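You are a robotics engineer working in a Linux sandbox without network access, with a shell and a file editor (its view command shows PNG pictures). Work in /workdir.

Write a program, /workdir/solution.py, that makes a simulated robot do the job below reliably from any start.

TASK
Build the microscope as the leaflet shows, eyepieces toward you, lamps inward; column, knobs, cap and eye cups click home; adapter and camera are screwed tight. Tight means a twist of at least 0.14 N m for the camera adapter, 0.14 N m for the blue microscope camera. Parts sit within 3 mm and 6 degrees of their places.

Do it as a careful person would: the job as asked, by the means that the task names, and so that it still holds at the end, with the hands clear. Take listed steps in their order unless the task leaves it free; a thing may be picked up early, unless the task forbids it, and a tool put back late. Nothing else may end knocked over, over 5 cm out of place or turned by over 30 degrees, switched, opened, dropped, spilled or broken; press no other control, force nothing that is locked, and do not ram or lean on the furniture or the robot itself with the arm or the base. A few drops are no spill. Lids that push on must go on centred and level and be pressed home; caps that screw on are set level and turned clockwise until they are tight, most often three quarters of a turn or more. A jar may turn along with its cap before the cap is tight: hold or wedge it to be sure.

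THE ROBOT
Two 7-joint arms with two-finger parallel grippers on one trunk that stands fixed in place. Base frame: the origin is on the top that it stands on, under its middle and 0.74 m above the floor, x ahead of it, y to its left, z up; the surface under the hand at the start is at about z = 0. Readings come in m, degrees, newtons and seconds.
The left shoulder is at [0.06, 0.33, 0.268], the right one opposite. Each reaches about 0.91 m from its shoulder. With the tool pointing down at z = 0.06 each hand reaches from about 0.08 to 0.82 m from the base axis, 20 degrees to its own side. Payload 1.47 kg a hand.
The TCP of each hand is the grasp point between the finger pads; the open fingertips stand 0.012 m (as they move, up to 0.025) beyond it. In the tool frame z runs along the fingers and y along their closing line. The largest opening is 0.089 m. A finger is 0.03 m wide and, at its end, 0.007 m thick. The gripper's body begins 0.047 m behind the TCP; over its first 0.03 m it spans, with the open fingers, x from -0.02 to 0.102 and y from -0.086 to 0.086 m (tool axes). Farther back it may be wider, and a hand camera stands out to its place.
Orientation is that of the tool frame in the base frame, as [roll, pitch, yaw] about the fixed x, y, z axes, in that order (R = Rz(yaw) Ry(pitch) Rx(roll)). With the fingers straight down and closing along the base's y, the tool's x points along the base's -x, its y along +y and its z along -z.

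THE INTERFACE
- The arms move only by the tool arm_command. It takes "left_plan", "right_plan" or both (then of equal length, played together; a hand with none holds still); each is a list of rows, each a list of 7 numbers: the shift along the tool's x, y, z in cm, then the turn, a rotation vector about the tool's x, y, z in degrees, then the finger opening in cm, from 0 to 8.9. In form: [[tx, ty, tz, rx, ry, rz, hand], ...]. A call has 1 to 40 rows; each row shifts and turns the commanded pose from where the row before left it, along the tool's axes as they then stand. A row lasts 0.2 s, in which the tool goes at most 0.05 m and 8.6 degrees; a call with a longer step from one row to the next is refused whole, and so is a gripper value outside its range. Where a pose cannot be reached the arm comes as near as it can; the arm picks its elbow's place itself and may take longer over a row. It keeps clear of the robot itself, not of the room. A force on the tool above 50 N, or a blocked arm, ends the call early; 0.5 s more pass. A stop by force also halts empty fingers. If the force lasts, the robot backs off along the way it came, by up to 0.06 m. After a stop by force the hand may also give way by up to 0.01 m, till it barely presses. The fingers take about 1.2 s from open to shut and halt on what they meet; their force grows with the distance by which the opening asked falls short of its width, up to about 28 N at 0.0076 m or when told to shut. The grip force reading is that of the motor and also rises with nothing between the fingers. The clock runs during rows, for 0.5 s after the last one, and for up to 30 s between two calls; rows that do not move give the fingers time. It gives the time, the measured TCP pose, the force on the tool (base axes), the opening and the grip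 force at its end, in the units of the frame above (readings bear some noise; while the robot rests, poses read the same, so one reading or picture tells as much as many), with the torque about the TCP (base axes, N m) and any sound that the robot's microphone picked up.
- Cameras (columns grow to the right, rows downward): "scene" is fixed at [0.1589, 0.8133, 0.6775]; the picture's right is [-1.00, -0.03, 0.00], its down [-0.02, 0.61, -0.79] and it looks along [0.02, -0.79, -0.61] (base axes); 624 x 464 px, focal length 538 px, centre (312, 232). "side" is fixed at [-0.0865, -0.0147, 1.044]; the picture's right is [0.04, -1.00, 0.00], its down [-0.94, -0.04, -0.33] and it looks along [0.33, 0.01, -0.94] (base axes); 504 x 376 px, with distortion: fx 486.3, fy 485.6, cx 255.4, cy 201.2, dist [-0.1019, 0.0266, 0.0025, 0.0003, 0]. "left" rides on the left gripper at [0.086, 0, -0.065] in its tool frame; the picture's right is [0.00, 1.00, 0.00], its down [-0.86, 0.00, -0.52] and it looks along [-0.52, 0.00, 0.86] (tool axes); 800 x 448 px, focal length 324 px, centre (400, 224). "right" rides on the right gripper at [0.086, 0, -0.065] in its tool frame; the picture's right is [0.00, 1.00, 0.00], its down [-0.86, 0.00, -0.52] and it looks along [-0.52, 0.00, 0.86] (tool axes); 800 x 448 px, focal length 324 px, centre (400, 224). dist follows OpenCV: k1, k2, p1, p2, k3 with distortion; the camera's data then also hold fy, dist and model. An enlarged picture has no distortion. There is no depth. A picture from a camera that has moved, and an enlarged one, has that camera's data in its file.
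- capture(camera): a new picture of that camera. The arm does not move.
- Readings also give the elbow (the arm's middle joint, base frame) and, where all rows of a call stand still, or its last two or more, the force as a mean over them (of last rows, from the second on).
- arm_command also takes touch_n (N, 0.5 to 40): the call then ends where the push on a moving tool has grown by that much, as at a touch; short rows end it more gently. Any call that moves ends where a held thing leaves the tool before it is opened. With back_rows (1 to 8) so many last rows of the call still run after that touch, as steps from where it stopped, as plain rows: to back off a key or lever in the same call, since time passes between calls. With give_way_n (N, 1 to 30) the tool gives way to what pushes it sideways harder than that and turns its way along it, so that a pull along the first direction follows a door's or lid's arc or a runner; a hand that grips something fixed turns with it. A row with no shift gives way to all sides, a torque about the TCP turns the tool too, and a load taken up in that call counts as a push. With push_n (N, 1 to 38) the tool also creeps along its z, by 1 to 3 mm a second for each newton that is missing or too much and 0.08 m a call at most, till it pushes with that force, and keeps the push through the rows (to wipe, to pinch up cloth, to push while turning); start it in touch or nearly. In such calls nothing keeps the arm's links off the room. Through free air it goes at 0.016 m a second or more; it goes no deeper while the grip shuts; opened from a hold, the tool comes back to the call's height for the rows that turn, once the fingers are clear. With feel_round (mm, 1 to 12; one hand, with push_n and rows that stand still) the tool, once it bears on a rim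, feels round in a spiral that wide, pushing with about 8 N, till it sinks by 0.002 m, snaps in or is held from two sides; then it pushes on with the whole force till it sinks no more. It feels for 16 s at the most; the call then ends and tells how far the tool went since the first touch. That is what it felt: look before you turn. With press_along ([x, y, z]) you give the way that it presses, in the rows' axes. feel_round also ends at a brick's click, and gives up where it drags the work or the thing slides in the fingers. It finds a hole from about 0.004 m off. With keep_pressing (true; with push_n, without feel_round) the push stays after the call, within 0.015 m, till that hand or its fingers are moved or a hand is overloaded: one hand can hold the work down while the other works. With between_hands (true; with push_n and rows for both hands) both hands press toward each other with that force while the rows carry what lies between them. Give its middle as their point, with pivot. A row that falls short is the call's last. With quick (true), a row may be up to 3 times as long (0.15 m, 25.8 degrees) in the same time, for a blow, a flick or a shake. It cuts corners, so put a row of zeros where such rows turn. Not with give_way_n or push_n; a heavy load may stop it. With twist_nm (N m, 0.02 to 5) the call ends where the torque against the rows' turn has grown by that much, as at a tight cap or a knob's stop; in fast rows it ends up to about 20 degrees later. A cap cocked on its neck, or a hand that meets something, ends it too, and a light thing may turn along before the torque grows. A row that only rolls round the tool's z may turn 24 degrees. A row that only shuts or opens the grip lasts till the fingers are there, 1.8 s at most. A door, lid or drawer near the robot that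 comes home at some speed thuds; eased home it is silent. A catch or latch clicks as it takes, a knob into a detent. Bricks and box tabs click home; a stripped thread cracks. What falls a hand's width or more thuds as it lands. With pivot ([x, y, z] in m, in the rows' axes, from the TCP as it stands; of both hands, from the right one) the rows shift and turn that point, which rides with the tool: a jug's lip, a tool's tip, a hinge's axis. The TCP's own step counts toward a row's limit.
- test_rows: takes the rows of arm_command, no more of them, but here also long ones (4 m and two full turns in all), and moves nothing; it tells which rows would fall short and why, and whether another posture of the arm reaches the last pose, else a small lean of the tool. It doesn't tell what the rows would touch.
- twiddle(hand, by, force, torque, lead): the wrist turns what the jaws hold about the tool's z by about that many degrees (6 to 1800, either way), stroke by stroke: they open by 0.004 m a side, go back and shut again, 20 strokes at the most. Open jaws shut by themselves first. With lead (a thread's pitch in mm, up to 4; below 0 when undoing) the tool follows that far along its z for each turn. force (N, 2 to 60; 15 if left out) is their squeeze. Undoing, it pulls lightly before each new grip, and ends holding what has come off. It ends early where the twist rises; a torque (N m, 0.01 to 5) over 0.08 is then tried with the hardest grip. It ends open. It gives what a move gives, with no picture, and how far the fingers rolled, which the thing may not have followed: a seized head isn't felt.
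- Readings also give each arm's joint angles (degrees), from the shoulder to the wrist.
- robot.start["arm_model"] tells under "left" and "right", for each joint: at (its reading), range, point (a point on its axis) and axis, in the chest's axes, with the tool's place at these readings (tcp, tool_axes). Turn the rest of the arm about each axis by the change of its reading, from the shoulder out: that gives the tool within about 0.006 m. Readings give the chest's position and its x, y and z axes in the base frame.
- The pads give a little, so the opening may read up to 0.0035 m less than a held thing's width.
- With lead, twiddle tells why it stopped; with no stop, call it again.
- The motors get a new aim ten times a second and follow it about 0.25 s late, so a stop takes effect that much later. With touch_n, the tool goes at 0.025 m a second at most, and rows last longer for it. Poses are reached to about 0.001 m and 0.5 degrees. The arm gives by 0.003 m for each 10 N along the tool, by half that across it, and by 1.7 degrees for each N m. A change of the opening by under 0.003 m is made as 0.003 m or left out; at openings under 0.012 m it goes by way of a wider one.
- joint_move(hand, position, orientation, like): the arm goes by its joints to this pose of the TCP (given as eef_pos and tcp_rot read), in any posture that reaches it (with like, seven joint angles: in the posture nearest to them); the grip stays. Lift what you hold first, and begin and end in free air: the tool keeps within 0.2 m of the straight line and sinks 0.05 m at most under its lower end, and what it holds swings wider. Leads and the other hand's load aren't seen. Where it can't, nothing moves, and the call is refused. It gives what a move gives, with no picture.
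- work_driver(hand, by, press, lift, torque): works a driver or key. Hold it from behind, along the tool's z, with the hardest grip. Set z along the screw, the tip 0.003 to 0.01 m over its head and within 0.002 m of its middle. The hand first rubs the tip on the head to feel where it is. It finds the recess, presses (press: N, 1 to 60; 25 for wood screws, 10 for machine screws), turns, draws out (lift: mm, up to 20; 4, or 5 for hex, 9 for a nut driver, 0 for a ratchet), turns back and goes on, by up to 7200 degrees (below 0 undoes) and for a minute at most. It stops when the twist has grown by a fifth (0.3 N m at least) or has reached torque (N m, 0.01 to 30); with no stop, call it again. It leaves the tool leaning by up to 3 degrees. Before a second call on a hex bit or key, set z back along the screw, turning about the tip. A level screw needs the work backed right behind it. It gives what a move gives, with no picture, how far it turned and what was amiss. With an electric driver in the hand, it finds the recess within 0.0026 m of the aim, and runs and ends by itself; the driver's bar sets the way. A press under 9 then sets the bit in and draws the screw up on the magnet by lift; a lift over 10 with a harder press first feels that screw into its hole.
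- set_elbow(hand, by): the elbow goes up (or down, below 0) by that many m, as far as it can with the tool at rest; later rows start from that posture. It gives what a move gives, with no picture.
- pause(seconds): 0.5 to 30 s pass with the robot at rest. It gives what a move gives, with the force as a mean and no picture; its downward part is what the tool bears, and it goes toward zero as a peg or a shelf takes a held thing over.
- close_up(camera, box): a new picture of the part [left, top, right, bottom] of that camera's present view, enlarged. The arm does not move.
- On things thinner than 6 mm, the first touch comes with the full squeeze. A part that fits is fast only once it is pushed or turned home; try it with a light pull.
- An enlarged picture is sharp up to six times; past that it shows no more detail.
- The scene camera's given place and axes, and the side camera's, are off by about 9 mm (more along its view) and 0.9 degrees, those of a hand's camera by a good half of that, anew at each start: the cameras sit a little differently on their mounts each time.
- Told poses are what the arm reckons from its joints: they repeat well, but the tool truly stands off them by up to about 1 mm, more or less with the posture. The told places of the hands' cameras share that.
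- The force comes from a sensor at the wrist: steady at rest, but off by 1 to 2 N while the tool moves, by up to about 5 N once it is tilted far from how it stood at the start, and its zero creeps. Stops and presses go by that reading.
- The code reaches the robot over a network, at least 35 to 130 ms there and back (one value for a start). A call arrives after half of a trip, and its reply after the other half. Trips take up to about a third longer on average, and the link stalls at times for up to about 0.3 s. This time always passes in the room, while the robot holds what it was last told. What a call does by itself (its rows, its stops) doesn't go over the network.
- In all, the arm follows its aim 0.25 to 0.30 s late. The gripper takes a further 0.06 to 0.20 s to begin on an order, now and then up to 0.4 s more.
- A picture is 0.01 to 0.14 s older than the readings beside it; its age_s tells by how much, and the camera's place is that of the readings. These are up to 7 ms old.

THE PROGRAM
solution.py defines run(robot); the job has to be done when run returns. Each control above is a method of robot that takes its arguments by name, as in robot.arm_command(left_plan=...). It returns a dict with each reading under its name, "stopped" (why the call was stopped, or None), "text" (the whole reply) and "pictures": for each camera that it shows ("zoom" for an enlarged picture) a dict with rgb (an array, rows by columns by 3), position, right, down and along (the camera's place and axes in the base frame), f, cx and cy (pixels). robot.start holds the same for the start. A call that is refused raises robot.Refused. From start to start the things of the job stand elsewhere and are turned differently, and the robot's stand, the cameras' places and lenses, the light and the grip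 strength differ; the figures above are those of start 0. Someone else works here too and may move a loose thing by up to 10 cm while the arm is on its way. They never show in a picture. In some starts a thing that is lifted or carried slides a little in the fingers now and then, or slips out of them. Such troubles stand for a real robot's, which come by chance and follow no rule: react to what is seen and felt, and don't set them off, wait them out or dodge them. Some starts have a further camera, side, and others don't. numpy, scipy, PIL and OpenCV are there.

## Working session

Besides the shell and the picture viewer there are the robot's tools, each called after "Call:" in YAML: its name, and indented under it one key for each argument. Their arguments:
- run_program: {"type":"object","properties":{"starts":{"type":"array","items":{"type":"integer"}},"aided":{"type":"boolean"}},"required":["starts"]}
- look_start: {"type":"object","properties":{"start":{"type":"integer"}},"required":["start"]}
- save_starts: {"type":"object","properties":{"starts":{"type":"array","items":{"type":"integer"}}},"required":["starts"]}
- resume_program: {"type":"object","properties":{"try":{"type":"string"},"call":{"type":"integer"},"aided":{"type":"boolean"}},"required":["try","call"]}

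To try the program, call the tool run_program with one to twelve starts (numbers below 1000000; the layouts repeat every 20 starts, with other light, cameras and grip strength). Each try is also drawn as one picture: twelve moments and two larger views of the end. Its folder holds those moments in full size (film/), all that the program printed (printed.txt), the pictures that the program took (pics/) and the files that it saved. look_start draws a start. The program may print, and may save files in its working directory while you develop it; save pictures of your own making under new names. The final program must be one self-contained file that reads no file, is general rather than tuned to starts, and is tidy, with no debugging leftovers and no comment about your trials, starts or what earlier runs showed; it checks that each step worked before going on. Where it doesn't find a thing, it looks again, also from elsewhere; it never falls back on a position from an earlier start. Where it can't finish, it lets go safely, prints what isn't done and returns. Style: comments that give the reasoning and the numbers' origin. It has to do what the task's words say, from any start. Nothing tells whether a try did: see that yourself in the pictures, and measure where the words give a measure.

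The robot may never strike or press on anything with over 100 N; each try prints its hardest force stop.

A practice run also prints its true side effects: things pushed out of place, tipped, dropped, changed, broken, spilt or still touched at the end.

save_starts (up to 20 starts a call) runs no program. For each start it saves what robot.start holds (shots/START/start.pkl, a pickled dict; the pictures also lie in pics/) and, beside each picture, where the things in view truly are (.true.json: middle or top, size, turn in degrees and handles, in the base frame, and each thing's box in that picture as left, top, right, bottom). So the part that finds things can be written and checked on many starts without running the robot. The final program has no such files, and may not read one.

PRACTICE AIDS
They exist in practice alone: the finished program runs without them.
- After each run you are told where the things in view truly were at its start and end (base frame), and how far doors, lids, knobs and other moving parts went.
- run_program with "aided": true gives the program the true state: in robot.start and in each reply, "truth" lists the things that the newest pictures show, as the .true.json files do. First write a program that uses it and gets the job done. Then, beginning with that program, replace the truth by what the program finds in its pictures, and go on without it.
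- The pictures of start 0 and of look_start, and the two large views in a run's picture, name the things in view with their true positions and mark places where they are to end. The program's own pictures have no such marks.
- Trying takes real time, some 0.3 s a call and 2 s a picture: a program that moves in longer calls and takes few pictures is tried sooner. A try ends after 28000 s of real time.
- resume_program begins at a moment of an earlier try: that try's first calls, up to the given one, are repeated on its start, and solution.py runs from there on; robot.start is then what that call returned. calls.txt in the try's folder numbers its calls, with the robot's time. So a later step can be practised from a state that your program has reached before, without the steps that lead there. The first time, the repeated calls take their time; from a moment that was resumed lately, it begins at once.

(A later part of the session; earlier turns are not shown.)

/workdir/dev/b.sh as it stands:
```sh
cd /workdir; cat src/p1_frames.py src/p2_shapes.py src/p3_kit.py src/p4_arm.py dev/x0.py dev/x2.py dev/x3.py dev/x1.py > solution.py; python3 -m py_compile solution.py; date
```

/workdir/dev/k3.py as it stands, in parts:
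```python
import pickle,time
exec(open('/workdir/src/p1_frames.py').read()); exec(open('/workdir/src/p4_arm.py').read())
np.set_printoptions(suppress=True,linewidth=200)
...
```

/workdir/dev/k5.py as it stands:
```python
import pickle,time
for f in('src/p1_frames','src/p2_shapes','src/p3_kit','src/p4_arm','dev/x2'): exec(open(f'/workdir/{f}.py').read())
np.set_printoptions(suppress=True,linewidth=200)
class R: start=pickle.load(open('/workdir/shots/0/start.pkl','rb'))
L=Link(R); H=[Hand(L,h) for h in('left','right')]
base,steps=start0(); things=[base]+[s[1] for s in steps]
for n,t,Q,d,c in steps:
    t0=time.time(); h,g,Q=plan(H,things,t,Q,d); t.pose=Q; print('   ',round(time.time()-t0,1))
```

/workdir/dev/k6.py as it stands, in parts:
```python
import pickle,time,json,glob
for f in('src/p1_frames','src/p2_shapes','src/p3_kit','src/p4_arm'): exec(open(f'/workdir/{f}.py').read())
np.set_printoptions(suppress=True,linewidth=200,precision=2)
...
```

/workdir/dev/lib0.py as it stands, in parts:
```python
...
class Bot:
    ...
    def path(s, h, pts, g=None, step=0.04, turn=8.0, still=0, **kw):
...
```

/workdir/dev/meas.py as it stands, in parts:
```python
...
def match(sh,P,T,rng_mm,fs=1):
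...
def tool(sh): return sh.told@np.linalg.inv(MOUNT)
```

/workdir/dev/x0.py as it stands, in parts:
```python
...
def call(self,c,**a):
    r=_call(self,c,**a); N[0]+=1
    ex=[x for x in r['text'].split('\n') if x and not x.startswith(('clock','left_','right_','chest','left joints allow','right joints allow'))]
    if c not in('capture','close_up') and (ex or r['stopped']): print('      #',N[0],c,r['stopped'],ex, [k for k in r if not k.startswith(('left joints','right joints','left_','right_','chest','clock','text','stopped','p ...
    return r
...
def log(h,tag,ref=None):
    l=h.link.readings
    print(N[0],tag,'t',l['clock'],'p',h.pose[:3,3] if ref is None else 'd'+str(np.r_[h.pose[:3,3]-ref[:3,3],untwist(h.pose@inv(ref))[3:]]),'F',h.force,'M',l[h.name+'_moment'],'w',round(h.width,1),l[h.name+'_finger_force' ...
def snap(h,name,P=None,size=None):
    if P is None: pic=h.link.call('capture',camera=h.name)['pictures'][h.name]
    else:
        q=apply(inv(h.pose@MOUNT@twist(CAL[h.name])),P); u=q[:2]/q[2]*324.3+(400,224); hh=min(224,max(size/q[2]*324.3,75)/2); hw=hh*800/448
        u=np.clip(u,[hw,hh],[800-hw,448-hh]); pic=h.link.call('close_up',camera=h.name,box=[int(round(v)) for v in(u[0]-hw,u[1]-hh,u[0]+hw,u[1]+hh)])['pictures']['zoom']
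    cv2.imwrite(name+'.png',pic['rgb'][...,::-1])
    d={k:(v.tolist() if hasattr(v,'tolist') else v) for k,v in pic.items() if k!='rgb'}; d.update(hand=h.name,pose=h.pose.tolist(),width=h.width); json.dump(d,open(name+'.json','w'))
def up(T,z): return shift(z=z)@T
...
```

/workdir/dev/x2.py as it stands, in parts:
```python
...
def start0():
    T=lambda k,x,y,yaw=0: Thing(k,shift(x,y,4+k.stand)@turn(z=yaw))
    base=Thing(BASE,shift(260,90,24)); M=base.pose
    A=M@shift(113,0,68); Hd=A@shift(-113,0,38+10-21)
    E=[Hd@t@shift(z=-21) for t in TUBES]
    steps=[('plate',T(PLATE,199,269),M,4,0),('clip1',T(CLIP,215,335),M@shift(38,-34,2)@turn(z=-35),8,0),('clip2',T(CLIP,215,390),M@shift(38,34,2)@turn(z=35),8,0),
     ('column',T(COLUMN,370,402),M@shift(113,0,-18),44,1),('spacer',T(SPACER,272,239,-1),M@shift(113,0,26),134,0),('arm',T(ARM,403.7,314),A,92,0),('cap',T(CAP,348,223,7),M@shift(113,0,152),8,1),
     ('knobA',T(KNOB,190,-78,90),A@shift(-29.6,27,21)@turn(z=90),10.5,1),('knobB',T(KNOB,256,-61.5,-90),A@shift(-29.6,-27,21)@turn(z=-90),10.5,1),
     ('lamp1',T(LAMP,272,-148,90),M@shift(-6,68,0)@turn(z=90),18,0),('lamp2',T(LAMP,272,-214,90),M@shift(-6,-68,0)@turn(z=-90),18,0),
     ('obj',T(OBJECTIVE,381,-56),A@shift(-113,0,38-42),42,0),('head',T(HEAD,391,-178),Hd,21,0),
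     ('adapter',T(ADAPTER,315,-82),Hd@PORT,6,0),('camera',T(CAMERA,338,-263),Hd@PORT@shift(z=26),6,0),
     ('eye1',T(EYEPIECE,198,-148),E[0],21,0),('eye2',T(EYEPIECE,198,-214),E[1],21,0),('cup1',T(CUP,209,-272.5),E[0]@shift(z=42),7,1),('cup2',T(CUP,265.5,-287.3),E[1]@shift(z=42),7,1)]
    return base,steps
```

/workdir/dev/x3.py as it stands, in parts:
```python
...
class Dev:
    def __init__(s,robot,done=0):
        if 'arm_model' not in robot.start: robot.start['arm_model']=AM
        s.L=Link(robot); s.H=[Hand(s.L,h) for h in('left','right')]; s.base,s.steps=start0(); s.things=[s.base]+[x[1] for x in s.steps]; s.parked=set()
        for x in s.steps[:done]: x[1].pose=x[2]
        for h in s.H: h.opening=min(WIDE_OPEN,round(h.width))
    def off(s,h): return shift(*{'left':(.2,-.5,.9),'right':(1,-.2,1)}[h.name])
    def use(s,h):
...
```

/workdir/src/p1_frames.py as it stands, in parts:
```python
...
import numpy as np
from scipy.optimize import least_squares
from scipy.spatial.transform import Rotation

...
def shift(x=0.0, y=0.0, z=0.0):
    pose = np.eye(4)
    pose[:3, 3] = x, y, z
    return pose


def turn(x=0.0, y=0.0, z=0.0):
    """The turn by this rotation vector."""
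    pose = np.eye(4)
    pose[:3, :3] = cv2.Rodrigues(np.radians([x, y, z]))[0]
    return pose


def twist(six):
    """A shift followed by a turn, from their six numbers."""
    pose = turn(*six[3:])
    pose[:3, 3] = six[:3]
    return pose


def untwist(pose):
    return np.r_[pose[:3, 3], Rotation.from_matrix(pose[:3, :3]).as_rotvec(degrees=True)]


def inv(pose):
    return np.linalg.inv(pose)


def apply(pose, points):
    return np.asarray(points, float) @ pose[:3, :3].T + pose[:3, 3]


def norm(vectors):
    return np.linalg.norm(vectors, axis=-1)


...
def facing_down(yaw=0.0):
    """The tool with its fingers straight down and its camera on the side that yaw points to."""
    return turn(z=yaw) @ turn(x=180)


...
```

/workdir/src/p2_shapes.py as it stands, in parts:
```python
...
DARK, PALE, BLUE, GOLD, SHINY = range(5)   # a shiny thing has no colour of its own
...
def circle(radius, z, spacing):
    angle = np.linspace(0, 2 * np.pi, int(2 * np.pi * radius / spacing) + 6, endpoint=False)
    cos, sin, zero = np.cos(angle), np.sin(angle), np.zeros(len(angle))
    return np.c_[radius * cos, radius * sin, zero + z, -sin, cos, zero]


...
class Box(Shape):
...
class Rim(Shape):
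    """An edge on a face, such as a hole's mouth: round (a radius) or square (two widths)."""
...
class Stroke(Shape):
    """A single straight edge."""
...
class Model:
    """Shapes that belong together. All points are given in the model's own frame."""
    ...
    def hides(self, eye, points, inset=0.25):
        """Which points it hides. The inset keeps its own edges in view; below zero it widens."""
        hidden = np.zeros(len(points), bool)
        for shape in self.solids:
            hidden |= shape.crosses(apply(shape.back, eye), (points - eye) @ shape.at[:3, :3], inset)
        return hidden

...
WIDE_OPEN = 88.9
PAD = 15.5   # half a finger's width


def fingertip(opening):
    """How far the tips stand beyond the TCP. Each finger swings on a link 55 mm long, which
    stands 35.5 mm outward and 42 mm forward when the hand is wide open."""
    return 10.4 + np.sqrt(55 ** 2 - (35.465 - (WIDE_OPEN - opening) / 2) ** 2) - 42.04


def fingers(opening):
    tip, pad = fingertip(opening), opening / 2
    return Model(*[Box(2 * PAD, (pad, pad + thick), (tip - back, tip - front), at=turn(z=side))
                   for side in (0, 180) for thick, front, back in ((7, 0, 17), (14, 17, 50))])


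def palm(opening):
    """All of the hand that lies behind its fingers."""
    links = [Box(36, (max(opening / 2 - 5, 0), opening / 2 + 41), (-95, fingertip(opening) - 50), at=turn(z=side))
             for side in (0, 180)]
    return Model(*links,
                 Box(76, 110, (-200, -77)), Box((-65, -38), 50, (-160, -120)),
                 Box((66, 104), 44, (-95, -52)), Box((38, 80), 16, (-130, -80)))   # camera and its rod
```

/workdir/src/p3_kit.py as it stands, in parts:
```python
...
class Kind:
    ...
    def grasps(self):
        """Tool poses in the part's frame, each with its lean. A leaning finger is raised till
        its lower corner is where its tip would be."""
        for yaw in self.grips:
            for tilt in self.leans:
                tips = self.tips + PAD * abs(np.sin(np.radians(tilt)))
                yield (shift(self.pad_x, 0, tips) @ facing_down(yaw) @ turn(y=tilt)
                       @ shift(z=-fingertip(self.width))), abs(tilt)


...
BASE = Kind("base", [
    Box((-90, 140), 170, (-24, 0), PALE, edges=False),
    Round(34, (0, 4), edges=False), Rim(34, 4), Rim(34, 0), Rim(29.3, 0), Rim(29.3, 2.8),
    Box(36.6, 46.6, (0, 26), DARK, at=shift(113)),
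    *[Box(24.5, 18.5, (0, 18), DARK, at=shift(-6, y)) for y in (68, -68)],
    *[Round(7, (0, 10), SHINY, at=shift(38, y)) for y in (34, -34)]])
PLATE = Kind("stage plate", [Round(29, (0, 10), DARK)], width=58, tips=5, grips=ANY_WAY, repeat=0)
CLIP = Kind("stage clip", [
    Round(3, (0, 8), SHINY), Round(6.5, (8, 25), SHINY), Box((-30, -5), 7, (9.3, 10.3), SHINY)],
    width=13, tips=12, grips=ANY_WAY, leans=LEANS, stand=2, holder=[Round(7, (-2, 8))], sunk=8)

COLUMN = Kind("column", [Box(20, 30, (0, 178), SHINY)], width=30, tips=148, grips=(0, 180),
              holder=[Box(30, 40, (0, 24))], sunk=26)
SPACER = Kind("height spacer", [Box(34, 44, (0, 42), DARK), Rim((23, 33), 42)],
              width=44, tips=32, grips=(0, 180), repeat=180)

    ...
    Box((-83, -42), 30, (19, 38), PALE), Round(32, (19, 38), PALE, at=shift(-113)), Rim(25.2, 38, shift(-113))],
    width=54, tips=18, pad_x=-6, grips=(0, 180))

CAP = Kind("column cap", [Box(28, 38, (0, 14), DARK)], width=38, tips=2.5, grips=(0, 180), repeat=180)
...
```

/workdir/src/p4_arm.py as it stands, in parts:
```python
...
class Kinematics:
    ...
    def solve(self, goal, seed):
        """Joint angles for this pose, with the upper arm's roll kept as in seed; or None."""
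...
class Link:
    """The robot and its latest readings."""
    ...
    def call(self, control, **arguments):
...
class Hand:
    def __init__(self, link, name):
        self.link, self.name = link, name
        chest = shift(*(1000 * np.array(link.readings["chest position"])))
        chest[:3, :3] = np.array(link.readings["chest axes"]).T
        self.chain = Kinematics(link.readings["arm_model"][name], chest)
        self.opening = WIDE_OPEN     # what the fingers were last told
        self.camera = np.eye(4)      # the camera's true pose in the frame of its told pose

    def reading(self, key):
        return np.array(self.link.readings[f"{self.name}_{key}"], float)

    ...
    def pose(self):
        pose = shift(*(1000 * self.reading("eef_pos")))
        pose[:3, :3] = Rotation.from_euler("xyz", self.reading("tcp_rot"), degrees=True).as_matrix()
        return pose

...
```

```bash
cd /workdir; cat > src/p5_vision.py <<'E'

# ----------------------------------------------------------------------------------------
# Pictures. A thing is measured by laying its model's edges on those in the picture.
# ----------------------------------------------------------------------------------------


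class Shot:
    """A picture from a hand's camera, and how the hand stood when it was taken."""

    def __init__(self, picture, hand):
        self.hand, self.width, self.tool = hand, hand.width, tool_behind(picture)
        self.focal = picture["f"]
        self.centre = np.array([picture["cx"], picture["cy"]]) - 0.5
        # In logarithms an edge is as strong in shadow as in light; the 20 quiets the grain in black.
        self.image = cv2.GaussianBlur(np.log(picture["rgb"].astype(np.float32) + 20), (0, 0), 0.8)
        self.size = np.array(self.image.shape[1::-1])

    @property
    def camera(self):
        return self.tool @ self.hand.mount

    def pixels(self, points):
        """Where points given in the camera's frame appear."""
        return points[..., :2] / np.maximum(points[..., 2:], 1) * self.focal + self.centre

    def shows(self, pixels):
        return ((pixels > 4) & (pixels < self.size - 5)).all(-1)

    def outline(self, model, pose, others=(), spacing=1.5):
        """The edge points of the model that this picture should show, with their directions.
        The pose is in the camera's frame; others are (model, pose) pairs that may hide them."""
        points, ways = model.outline(inv(pose)[:3, 3], spacing)
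        seen = self.shows(self.pixels(apply(pose, points)))
        for other, place in [*others, (fingers(self.width), self.tool)]:
            back = inv(place) @ self.camera
            seen[seen] = ~other.hides(back[:3, 3], apply(back @ pose, points[seen]), -0.7)
        return points[seen], ways[seen]

    def normals(self, pose, points, ways):
        along = self.pixels(apply(pose, points + 0.1 * ways)) - self.pixels(apply(pose, points))
        return along[:, ::-1] * (-1, 1) / (norm(along)[:, None] + 1e-12)

    def edges_near(self, pixels, normals, reach):
        """Looks across each expected edge, up to reach pixels each way. Gives how far off the
        likeliest edge lies, and its strength, which is zero where there is none."""
        reach = max(2, int(reach))
        offsets = np.arange(-reach - 2, reach + 3)
        profile = 0
        for slide in (-3, -1.5, 0, 1.5, 3):   # a mean along the edge, against the grain
            spots = (pixels + slide * normals[:, ::-1] * (1, -1))[:, None] + offsets[:, None] * normals[:, None]
            profile += cv2.remap(self.image, spots.astype(np.float32), None, cv2.INTER_LINEAR,
                                 borderMode=cv2.BORDER_REPLICATE) / 5
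        slope = norm(profile[:, 2:] - profile[:, :-2])
        before, here, after, offsets = slope[:, :-2], slope[:, 1:-1], slope[:, 2:], offsets[2:-2]
        peaks = (here >= before) & (here >= after) & (here > 0.07)   # grain stays under 0.07
        merit = peaks * np.minimum(here, 0.5) * np.exp(-(offsets / reach) ** 2)
        best = np.arange(len(pixels)), merit.argmax(1)
        fine = 0.5 * (before - after)[best] / np.minimum((before - 2 * here + after)[best], -1e-6)
        return offsets[best[1]] + np.clip(fine, -0.5, 0.5), peaks[best] * np.minimum(here[best] / 0.4, 1)


def fit(views, spread, reaches):
    """Finds the numbers that lay models' edges on those of pictures.

    Each view is (shot, model, place, others); place(numbers) is the model's pose in the
    camera's frame. The numbers are expected within spread of zero, and the edges within each
    of the reaches (mm) in turn. Gives the numbers and the share of the edges that were met."""
    spread = np.array(spread, float)
    numbers, met = np.zeros(len(spread)), []
    for reach in reaches:
        matches, met = [], []
        for shot, model, place, others in views:
            pose = place(numbers)
            points, ways = shot.outline(model, pose, others)
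            if len(points) > 5:
                seen = apply(pose, points)
                scale = shot.focal / np.median(seen[:, 2])   # pixels to a mm
                pixels, normals = shot.pixels(seen), shot.normals(pose, points, ways)
                offsets, strength = shot.edges_near(pixels, normals, reach * scale)
                matches.append((shot, place, points, pixels + offsets[:, None] * normals, normals / scale, strength))
                met.append((strength > 0) & (np.abs(offsets) < max(0.4 * scale, 1)))
        if not matches:
            return numbers, 0.0

        def misses(trial):
            return np.concatenate([((shot.pixels(apply(place(trial), points)) - found) * normals).sum(1)
                                   for shot, place, points, found, normals, _ in matches])

        # Points on one edge err alike, so a view counts as some 20 readings, each good to 0.15 mm.
        trust = np.concatenate([match[-1] * min(1, 20 / (match[-1].sum() + 1)) for match in matches]) / 0.15 ** 2
        miss = misses(numbers)
        rates = np.array([misses(numbers + 0.01 * unit) - miss for unit in np.eye(len(spread))]).T / 0.01
        step = np.zeros(len(spread))
        for _ in range(12):
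            weighted = rates.T * trust / (1 + ((miss + rates @ step) / (reach / 4)) ** 2)
            step = -np.linalg.solve(weighted @ rates + np.diag(spread ** -2), weighted @ miss + numbers / spread ** 2)
        numbers = numbers + step
    return numbers, np.concatenate(met).mean()


def refine(model, pose, shots, spread, others=(), reaches=(3, 2, 1, 0.5, 0.5)):
    """A thing's pose by these shots, and the share of its edges that were met. The spread is
    six numbers in its own frame: how far it may be shifted, and turned about its middle."""
    def moved(numbers):
        return pose @ shift(*model.middle) @ twist(numbers) @ shift(*-model.middle)

    views = [(shot, model, lambda numbers, back=inv(shot.camera): back @ moved(numbers), others) for shot in shots]
    numbers, met = fit(views, spread, reaches)
    return moved(numbers), met

E
python3 - <<'E'
s=open('/workdir/src/p1_frames.py').read().replace("from scipy.optimize import least_squares\n","")
open('/workdir/src/p1_frames.py','w').write(s)
s=open('/workdir/src/p2_shapes.py').read()
s=s.replace("""                 Box(76, 110, (-200, -77)),""","""                 Box(40, 110, (-77, -47)), Box(76, 110, (-200, -77)),""").replace("Box((66, 104), 44, (-95, -52))","Box((66, 104), 44, (-95, -54))")
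s=s.replace('''PAD = 15.5   # half a finger's width
''','''PAD = 15.5   # half a finger's width
# The hand's camera as it is told: right along the tool's y, looking 31 degrees off its z.
MOUNT = shift(86.2, 0, -65) @ turn(y=-31.16) @ turn(z=90)


def tool_behind(picture):
    """The tool's pose, from where a hand camera's picture is told to have been taken."""
    camera = shift(*(1000 * np.array(picture["position"])))
    camera[:3, :3] = Rotation.from_matrix(np.c_[picture["right"], picture["down"], picture["along"]]).as_matrix()
    return camera @ inv(MOUNT)
''')
open('/workdir/src/p2_shapes.py','w').write(s)
s=open('/workdir/src/p3_kit.py').read()
s=s.replace("""                yield (shift(self.pad_x, 0, tips) @ facing_down(yaw) @ turn(y=tilt)""","""                yield (shift(z=tips) @ facing_down(yaw) @ shift(self.pad_x) @ turn(y=tilt)""")
s=s.replace("width=44, tips=32, grips=(0, 180), repeat=180)","width=44, tips=14, pad_x=9, grips=(0, 180), leans=(-26,), repeat=180)")
s=s.replace("width=54, tips=18, pad_x=-6, grips=(0, 180))","width=54, tips=22, pad_x=35, grips=(180,))")
s=s.replace("width=30, tips=148, grips=(0, 180),","width=30, tips=138, grips=(0, 180), repeat=180,")
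open('/workdir/src/p3_kit.py','w').write(s)
s=open('/workdir/src/p4_arm.py').read()
s=s.replace("""        self.camera = np.eye(4)      # the camera's true pose in the frame of its told pose
""","""        self.mount = MOUNT           # its camera in the tool frame, till that is measured
        self.offsets = [np.zeros(3)]   # by how much its readings stood off its camera's
""")
s=s.replace("""        pose = shift(*(1000 * self.reading("eef_pos")))
""","""        pose = shift(*(1000 * self.reading("eef_pos") - np.median(self.offsets[-9:], axis=0)))
""")
s+='''
    def look(self, points=None):
        """A picture; where points are given, one enlarged to the part that holds them."""
        if points is None:
            picture = self.link.call("capture", camera=self.name)["pictures"][self.name]
        else:
            seen = apply(inv(self.pose @ self.mount), points)
            pixels = np.clip(seen[:, :2] / np.maximum(seen[:, 2:], 1) * self.focal, -self.half, self.half)
            low, high = pixels.min(0), pixels.max(0)
            half = self.half * np.clip(((high - low) / self.half).max() / 2 + 0.05, 1 / 6, 1)   # sharp up to 6 times
            middle = self.half + np.clip((low + high) / 2, half - self.half, self.half - half)
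            box = [int(round(side)) for side in (*(middle - half), *(middle + half))]
            picture = self.link.call("close_up", camera=self.name, box=box)["pictures"]["zoom"]
        shot = Shot(picture, self)
        self.offsets.append(1000 * self.reading("eef_pos") - shot.tool[:3, 3])
        return shot
'''
s=s.replace("\n\n\n    def look","\n\n    def look")
s=s.replace("""        self.opening = WIDE_OPEN ""","""        picture = link.readings["pictures"][name]
        self.focal, self.half = picture["f"], np.array([picture["cx"], picture["cy"]])
        self.opening = WIDE_OPEN """)
open('/workdir/src/p4_arm.py','w').write(s)
E
cat > dev/off.py <<'E'
"""offline: load saved shots"""
import pickle,time,json,glob,os,sys
for f in('p1_frames','p2_shapes','p3_kit','p4_arm','p5_vision'): exec(open(f'/workdir/src/{f}.py').read())
np.set_printoptions(suppress=True,linewidth=200,precision=2)
CAL={'left':np.array([-0.592, -1.092, 8.14, 0.417, -0.067, 0.08]),'right':np.array([4.872, -4.027, 5.565, 0.172, -0.309, -0.26])}
class FH:
    def __init__(s,n,w,m): s.name,s.width,s.mount=n,w,m
def load(f,hand=None,width=88.9):
    d=json.load(open(f+'.json')); d['rgb']=cv2.imread(f+'.png')[...,::-1]; n=d.get('hand',hand)
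    s=Shot(d,FH(n,d.get('width',width),np.array(d['mount']) if 'mount' in d else MOUNT@twist(CAL[n]))); s.rgb=d['rgb']; s.name=os.path.basename(f); s.d=d; return s
def overlay(shot,items,others=(),g=.6):
    im=(255*(shot.rgb/255.)**g).astype('u1').copy()
    for k,(m,p) in enumerate(items):
        q=inv(shot.camera)@p; P,_=shot.outline(m,q,[*others,*[x for x in items if x[1] is not p and x[0].solids]])
        for u in shot.pixels(apply(q,P)): cv2.circle(im,tuple(np.round(u*16).astype(int)),18,[(255,40,0),(0,255,0),(255,0,255),(255,255,0)][k%4],-1,cv2.LINE_AA,4)
    cv2.putText(im,shot.name,(4,14),0,.5,(255,255,0)); return im
def sheet(ims,out='/workdir/pics/a.png',cols=2,sc=1):
    ims=[cv2.resize(i,None,fx=sc,fy=sc,interpolation=cv2.INTER_AREA) for i in ims]; H=max(i.shape[0] for i in ims); W=max(i.shape[1] for i in ims)
    ims=[np.pad(i,((0,H-i.shape[0]),(0,W-i.shape[1]),(0,0))) for i in ims]
    while len(ims)%cols: ims.append(ims[0]*0)
    cv2.imwrite(out,np.vstack([np.hstack(ims[i:i+cols]) for i in range(0,len(ims),cols)])[...,::-1])
E
cat > dev/t1.py <<'E'
exec(open('/workdir/dev/off.py').read())
_a=np.arctan2(.5174,.8557); M0=np.array([[0,1,0],[-np.cos(_a),0,-np.sin(_a)],[-np.sin(_a),0,np.cos(_a)]]).T; print(np.abs(M0-MOUNT[:3,:3]).max())
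d='/workdir/runs/008_start0/'
COL=Model(Box(20,30,(0,176),SHINY,edges=False),*[Stroke((x,y,0),(x,y,176)) for x in(10,-10) for y in(15,-15)],Rim((18,28),178))
ims=[]
for n,m,p,sp in(('plate_a',PLATE.model,shift(199,269,4),(3,3,1,.01,.01,.01)),('plate_b',PLATE.model,shift(199,269,4),(3,3,1,.01,.01,.01)),('plate_d',BASE.model,shift(260,90,24),(3,3,1,.01,.01,1)),('clip1_d',BASE.model,shift(260,90,24),(3,3,1,.01,.01,1)),('clip2_d',BASE.model,shift(260,90,24),(3,3,1,.01,.01,1)),('column_d',BASE.model,shift(260,90,24),(3,3,1,.01,.01,1)),
   ('clip1_a',CLIP.on_tray,shift(215,335,6),(3,3,1,.01,.01,3)),('clip1_b',CLIP.on_tray,shift(215,335,6),(3,3,1,.01,.01,3)),('clip2_a',CLIP.on_tray,shift(215,390,6),(3,3,1,.01,.01,3)),('column_a',COL,shift(370,402,4),(3,3,1,1,1,1)),('column_b',COL,shift(370,402,4),(3,3,1,1,1,1)),('column_e',COL,shift(373,90,24),(3,3,1,1,1,1))):
    s=load(d+n); t=time.time(); q,met=refine(m,p,[s],sp); print(n,untwist(q),round(met,2),apply(q,(0,0,178)) if m is COL else '',round(time.time()-t,2)); ims.append(overlay(s,[(m,q)]))
sheet(ims,cols=3,sc=.66)
E
python3 dev/t1.py
```

```text
1.0387366660591368e-05
plate_a [200.31 268.1    3.45  -0.    -0.     0.  ] 0.94  0.02
plate_b [200.49 267.88   3.98   0.    -0.    -0.  ] 0.89  0.02
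plate_d [261.29  90.02  24.88  -0.     0.    -0.18] 0.84  0.06
clip1_d [261.83  90.14  24.56  -0.     0.    -0.22] 0.82  0.07
clip2_d [261.41  90.21  24.94   0.     0.    -0.08] 0.76  0.06
column_d [260.11  89.45  24.16  -0.    -0.    -0.05] 0.69  0.05
clip1_a [216.6  335.83   5.95   0.     0.    -0.27] 0.93  0.03
clip1_b [216.02 338.14   5.25  -0.     0.     1.16] 0.87  0.03
clip2_a [216.77 390.84   6.08   0.     0.    -0.4 ] 0.96  0.03
column_a [372.54 401.12   2.9   -0.31  -1.22  -0.07] 0.89 [368.74 402.09 180.85] 0.02
column_b [372.87 402.2    3.83   0.19  -1.13   0.38] 0.94 [369.36 401.61 181.79] 0.02
column_e [373.85  89.29  24.54  -0.13  -0.37  -0.05] 0.75 [372.69  89.68 202.54] 0.02
```

View /workdir/pics/a.png

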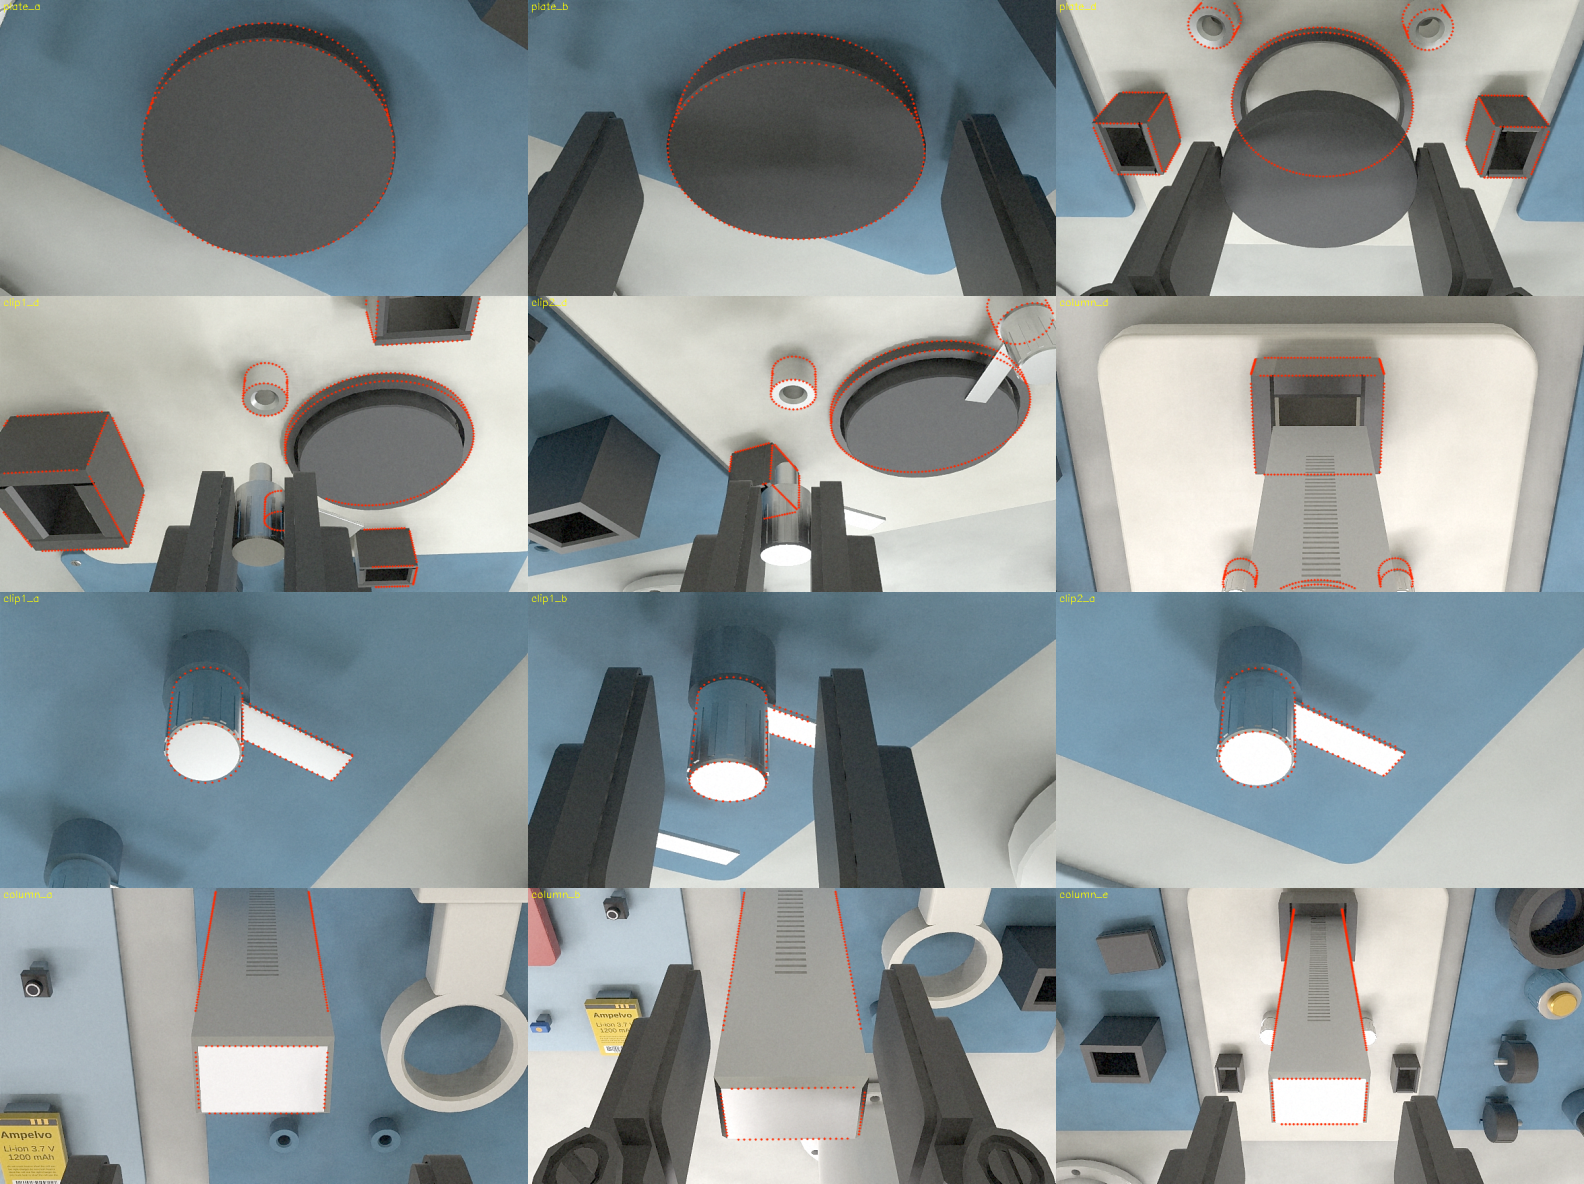

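```bash
cd /workdir; python3 - <<'E'
s=open('/workdir/dev/x2.py').read()
s=s.replace("M@shift(113,0,-18),44,1","M@shift(113,0,0),26,1").replace("M@shift(113,0,26),134,0","M@shift(113,0,26),152,0").replace("A,92,0),('cap',T(CAP,348,223,7),M@shift(113,0,152),8,1),","A,110,0),")
s=s.replace("     ('lamp1'","     ('cap',T(CAP,348,223,7),M@shift(113,0,170),8,1),('lamp1'")
open('/workdir/dev/x2.py','w').write(s)
s=open('/workdir/dev/x0.py').read()
s=s.replace("print('      #',N[0],c,r['stopped'],ex, [k for k in r if not k.startswith(('left joints','right joints','left_','right_','chest','clock','text','stopped','pictures'))])","print('      #',N[0],c,[x[:110] for x in ex])")
s=s.replace("    d={k:(v.tolist()","    h.offsets.append(1000*h.reading('eef_pos')-tool_behind(pic)[:3,3])\n    d={k:(v.tolist()")
import re
s=re.sub(r"_a=np.*\nMOUNT=.*\n","",s)
open('/workdir/dev/x0.py','w').write(s)
s=open('/workdir/dev/x3.py').read()
s=s.replace("'left':(.2,-.5,.9),'right':(1,-.2,1)","'left':(.1,-.5,.3),'right':(1.3,0,.9)")
s=s.replace("        s.L=Link(robot)","        robot.start['pictures']={h:dict(f=324.3,cx=400,cy=224) for h in('left','right')}\n        s.L=Link(robot)")
open('/workdir/dev/x3.py','w').write(s)
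E
cat > dev/x1.py <<'E'
def run(robot):
    D=Dev(robot,4); l,r=D.H; D.parked.add('right')
    D.step(4); D.step(5)
    D.step(6,push=(12,18,24)); D.step(7,push=(12,18,24)); D.step(8,push=(12,18,24),over=6)
    D.step(9); D.step(10); D.step(11); D.step(12,over=6)
E
python3 dev/k5.py | grep -v "^  "; sh dev/b.sh
```

```text
stage plate -> right cost 9.46 clear 10.0 1.0 lean 0 yaw 30 -0 [ 61.  44.  20.  90. -18.  49.  58.] [ 65.  16.   0. 129.  -0.  34.  65.]
stage clip -> right cost 5.07 clear 6.0 6.0 lean 10 yaw -60 -95 [ 61.  50.  20.  78. -11.  46. 140.] [ 57.   9.   0. 141.  12.  23. 142.]
stage clip -> right cost 5.93 clear 7.0 7.0 lean 18 yaw -60 -25 [ 51.  64.  40.  65. -29.  48. 145.] [ 56.  24.   0. 115.  25.  47.  63.]
column -> left cost 0.00 clear 11.4 11.4 lean 0 yaw 0 0 [-13. -25.   0. 152.   0.  53. -13.] [ 37. -11.   0. 137.   0.  55.  37.]
height spacer -> right cost 11.04 clear 5.0 7.0 lean 26 yaw 179 180 [ 62.  39.  20.  98. -51.  52. -66.] [ 60.  15.   0. 127. -45.  33. -82.]
focus arm -> left cost 5.24 clear 20.0 5.0 lean 0 yaw 180 180 [  40.  -10.  -40.  161.  -14.   27. -167.] [  41.  -12.    0.  146.    0.   46. -139.]
focus knob -> left cost 13.73 clear 3.6 1.5 lean 0 yaw 90 90 [ 72.  10.   0. 141.   0.  29. 162.] [ 35. -16.   0. 151.   0.  45. 125.]
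focus knob -> left cost 12.87 clear 3.6 1.5 lean 0 yaw -90 -90 [ 64.  16.   0. 132.   0.  32. -26.] [ 45.  -5.   0. 140.   0.  45. -45.]
column cap -> left cost 5.58 clear 6.5 4.0 lean 0 yaw 7 0 [ 20.  -4.   0. 162.  -0.  22.  27.] [ 37. -14.   0. 133.   0.  61.  37.]
spot lamp -> right cost 1.03 clear 13.7 12.4 lean 0 yaw 90 90 [  5. -27.  40. 166.  28.  40. -70.] [ 68.  19.   0. 115.  -0.  46. -22.]
spot lamp -> left cost 1.19 clear 13.7 12.4 lean 0 yaw 90 -90 [ 69.  32.   0.  98.   0.  50. 159.] [ 57.  -8.   0. 150.   0.  39. -33.]
objective lens -> right cost 8.03 clear 20.0 1.5 lean 0 yaw 30 30 [ 40.   7.   0. 138.  -0.  34.  11.] [ 65.   5.   0. 125.  -0.  50.  35.]
microscope head -> right cost 0.06 clear 15.0 17.4 lean 0 yaw 0 0 [ 24.   0.   0. 147.  -0.  32.  24.] [ 63.   4.   0. 121.  -0.  55.  63.]
camera adapter -> right cost 1.58 clear 20.0 6.4 lean 0 yaw 0 0 [ 24.   3.  20. 153.  -2.  25.  46.] [ 62.   1.   0. 115.  -0.  64.  62.]
microscope camera -> left cost 0.35 clear 20.0 15.3 lean 0 yaw 0 0 [65. 48.  0. 77.  0. 55. 65.] [ 47. -30.   0. 138.   0.  72.  47.]
eyepiece -> left cost 11.54 clear 3.0 3.0 lean 0 yaw 180 180 [  74.   21.    0.  122.    0.   37. -106.] [116. -60. -20. 162. -50.  90. -66.]
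eyepiece -> left cost 11.30 clear 3.0 3.0 lean 0 yaw 30 35 [ 58.  32.  20. 106. -15.  45. 116.] [ 88. -39.   0. 156. -38.  67. 134.]
eye cup -> left cost 4.40 clear 8.5 4.3 lean 0 yaw -60 -65 [ 60.  45.  20.  89. -18.  50.  27.] [123. -60. -20. 159. -49.  96.  57.]
eye cup -> left cost 7.85 clear 20.0 1.8 lean 0 yaw -150 -145 [ 58.  51.  20.  78. -19.  55. -68.] [ 91. -40.   0. 153. -37.  72. -45.]
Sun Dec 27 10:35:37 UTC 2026
```

Call:
resume_program:
  try: "008_start0"
  call: 104

```text
start 0: the program crashed; ended at 169 s after 5 calls; force stops 0; side effects: none; picture: runs/009_start0/film.png
truly, at the start (base frame, m): stage plate middle [0.199, 0.269, 0.009], turned -99.0 degrees; stage clip middle [0.203, 0.335, 0.019], turned -90.0 degrees; stage clip middle [0.203, 0.39, 0.019], turned -90.0 degrees; spot lamp middle [0.272, -0.158, 0.045], turned -90.0 degrees; spot lamp middle [0.272, -0.224, 0.045], turned -90.0 degrees; height spacer middle [0.272, 0.239, 0.025], turned -91.0 degrees; focus arm middle [0.34, 0.314, 0.026], turned -90.0 degrees; objective lens middle [0.381, -0.056, 0.03], turned -87.0 degrees; microscope head middle [0.379, -0.178, 0.056], turned -90.0 degrees; eyepiece middle [0.198, -0.148, 0.03], turned -90.0 degrees; eyepiece middle [0.198, -0.214, 0.03], turned -90.0 degrees; microscope column middle [0.37, 0.402, 0.093], turned -90.0 degrees; focus knob middle [0.19, -0.075, 0.021], turned 0.0 degrees; focus knob middle [0.256, -0.065, 0.021], turned 0.0 degrees; column cap middle [0.348, 0.223, 0.011], turned -83.0 degrees; rubber eye cup middle [0.209, -0.273, 0.013], turned -88.0 degrees
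truly, at the end (base frame, m): stage plate middle [0.261, 0.09, 0.029], turned -128.0 degrees; stage clip middle [0.288, 0.063, 0.038], turned -125.0 degrees; stage clip middle [0.289, 0.117, 0.038], turned -56.0 degrees; spot lamp middle [0.272, -0.158, 0.045], turned -90.0 degrees; spot lamp middle [0.272, -0.224, 0.045], turned -90.0 degrees; height spacer middle [0.272, 0.239, 0.025], turned -91.0 degrees; focus arm middle [0.34, 0.314, 0.026], turned -90.0 degrees; objective lens middle [0.381, -0.056, 0.03], turned -87.0 degrees; microscope head middle [0.379, -0.178, 0.056], turned -90.0 degrees; eyepiece middle [0.198, -0.148, 0.03], turned -90.0 degrees; eyepiece middle [0.198, -0.214, 0.03], turned -90.0 degrees; microscope column middle [0.373, 0.09, 0.113], turned -90.0 degrees; focus knob middle [0.19, -0.075, 0.021], turned 0.0 degrees; focus knob middle [0.256, -0.065, 0.021], turned 0.0 degrees; column cap middle [0.348, 0.223, 0.011], turned -83.0 degrees; rubber eye cup middle [0.209, -0.273, 0.013], turned -88.0 degrees
===== spacer after call 0
height spacer -> right cost 11.04 clear 5.0 7.0 lean 26 yaw 179 180 [ 62.  39.  20.  98. -51.  52. -66.] [ 60.  15.   0. 127. -45.  33. -82.]
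2 swung 40 0 t 162.8 p d[-0.1  0.9 -0.2 -0.1  0.1  0.1] F [ 0.2 -0.3 -0.1] M [0.04, 0.03, 0.01] w 40.3 0.0 q [-16. -19.   0. 111.   0.  88. -16.]
4 swung 0 240 t 168.0 p d[-0.45  0.18  0.01 -0.   -0.    0.  ] F [-0.3 -0.3  0.9] M [0.03, 0.01, 0.01] w 57.7 0.1 q [ 65.  22.  22.  72. -34.  86. -91.]
      # 5 arm_command ['right hand out of reach, approached as far as the arm can: row 2 (row 2: the arm would meet the other arm; sho']
Traceback (most recent call last):
  File "solution.py", line 713, in run
    D.step(4); D.step(5)
    ~~~~~~^^^
  File "solution.py", line 710, in step
    h,n,t,Q,S,way,depth=s.fetch(i,hands); insert(h,n,S,depth,way,**kw); s.leave(h,n,t,Q,S,way); return h
                        ~~~~~~~^^^^^^^^^
  File "solution.py", line 698, in fetch
    hov=up(G,70); travel(h,bodies(s.things),hov,h.chain.posture([hov,G])[1][0]); h.rest(1)
                  ~~~~~~^^^^^^^^^^^^^^^^^^^^^^^^^^^^^^^^^^^^^^^^^^^^^^^^^^^^^^^
  File "solution.py", line 675, in travel
    if b: h.reach(goal,within=1.5)
          ~~~~~~~^^^^^^^^^^^^^^^^^
  File "solution.py", line 542, in reach
    raise Failure(f"the {self.name} hand fell {norm(miss[:3]):.0f} mm short ({reply['stopped']})")
<run_path>.Failure: the right hand fell 191 mm short (None)
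```

```bash
cd /workdir; cat runs/009*/printed.txt | cut -c1-200
```

```text
===== spacer after call 0
height spacer -> right cost 11.04 clear 5.0 7.0 lean 26 yaw 179 180 [ 62.  39.  20.  98. -51.  52. -66.] [ 60.  15.   0. 127. -45.  33. -82.]
2 swung 40 0 t 162.8 p d[-0.1  0.9 -0.2 -0.1  0.1  0.1] F [ 0.2 -0.3 -0.1] M [0.04, 0.03, 0.01] w 40.3 0.0 q [-16. -19.   0. 111.   0.  88. -16.]
4 swung 0 240 t 168.0 p d[-0.45  0.18  0.01 -0.   -0.    0.  ] F [-0.3 -0.3  0.9] M [0.03, 0.01, 0.01] w 57.7 0.1 q [ 65.  22.  22.  72. -34.  86. -91.]
      # 5 arm_command ['right hand out of reach, approached as far as the arm can: row 2 (row 2: the arm would meet the other arm; sho']
Traceback (most recent call last):
  File "solution.py", line 713, in run
    D.step(4); D.step(5)
    ~~~~~~^^^
  File "solution.py", line 710, in step
    h,n,t,Q,S,way,depth=s.fetch(i,hands); insert(h,n,S,depth,way,**kw); s.leave(h,n,t,Q,S,way); return h
                        ~~~~~~~^^^^^^^^^
  File "solution.py", line 698, in fetch
    hov=up(G,70); travel(h,bodies(s.things),hov,h.chain.posture([hov,G])[1][0]); h.rest(1)
                  ~~~~~~^^^^^^^^^^^^^^^^^^^^^^^^^^^^^^^^^^^^^^^^^^^^^^^^^^^^^^^
  File "solution.py", line 675, in travel
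    if b: h.reach(goal,within=1.5)
          ~~~~~~~^^^^^^^^^^^^^^^^^
  File "solution.py", line 542, in reach
    raise Failure(f"the {self.name} hand fell {norm(miss[:3]):.0f} mm short ({reply['stopped']})")
<run_path>.Failure: the right hand fell 191 mm short (None)
```

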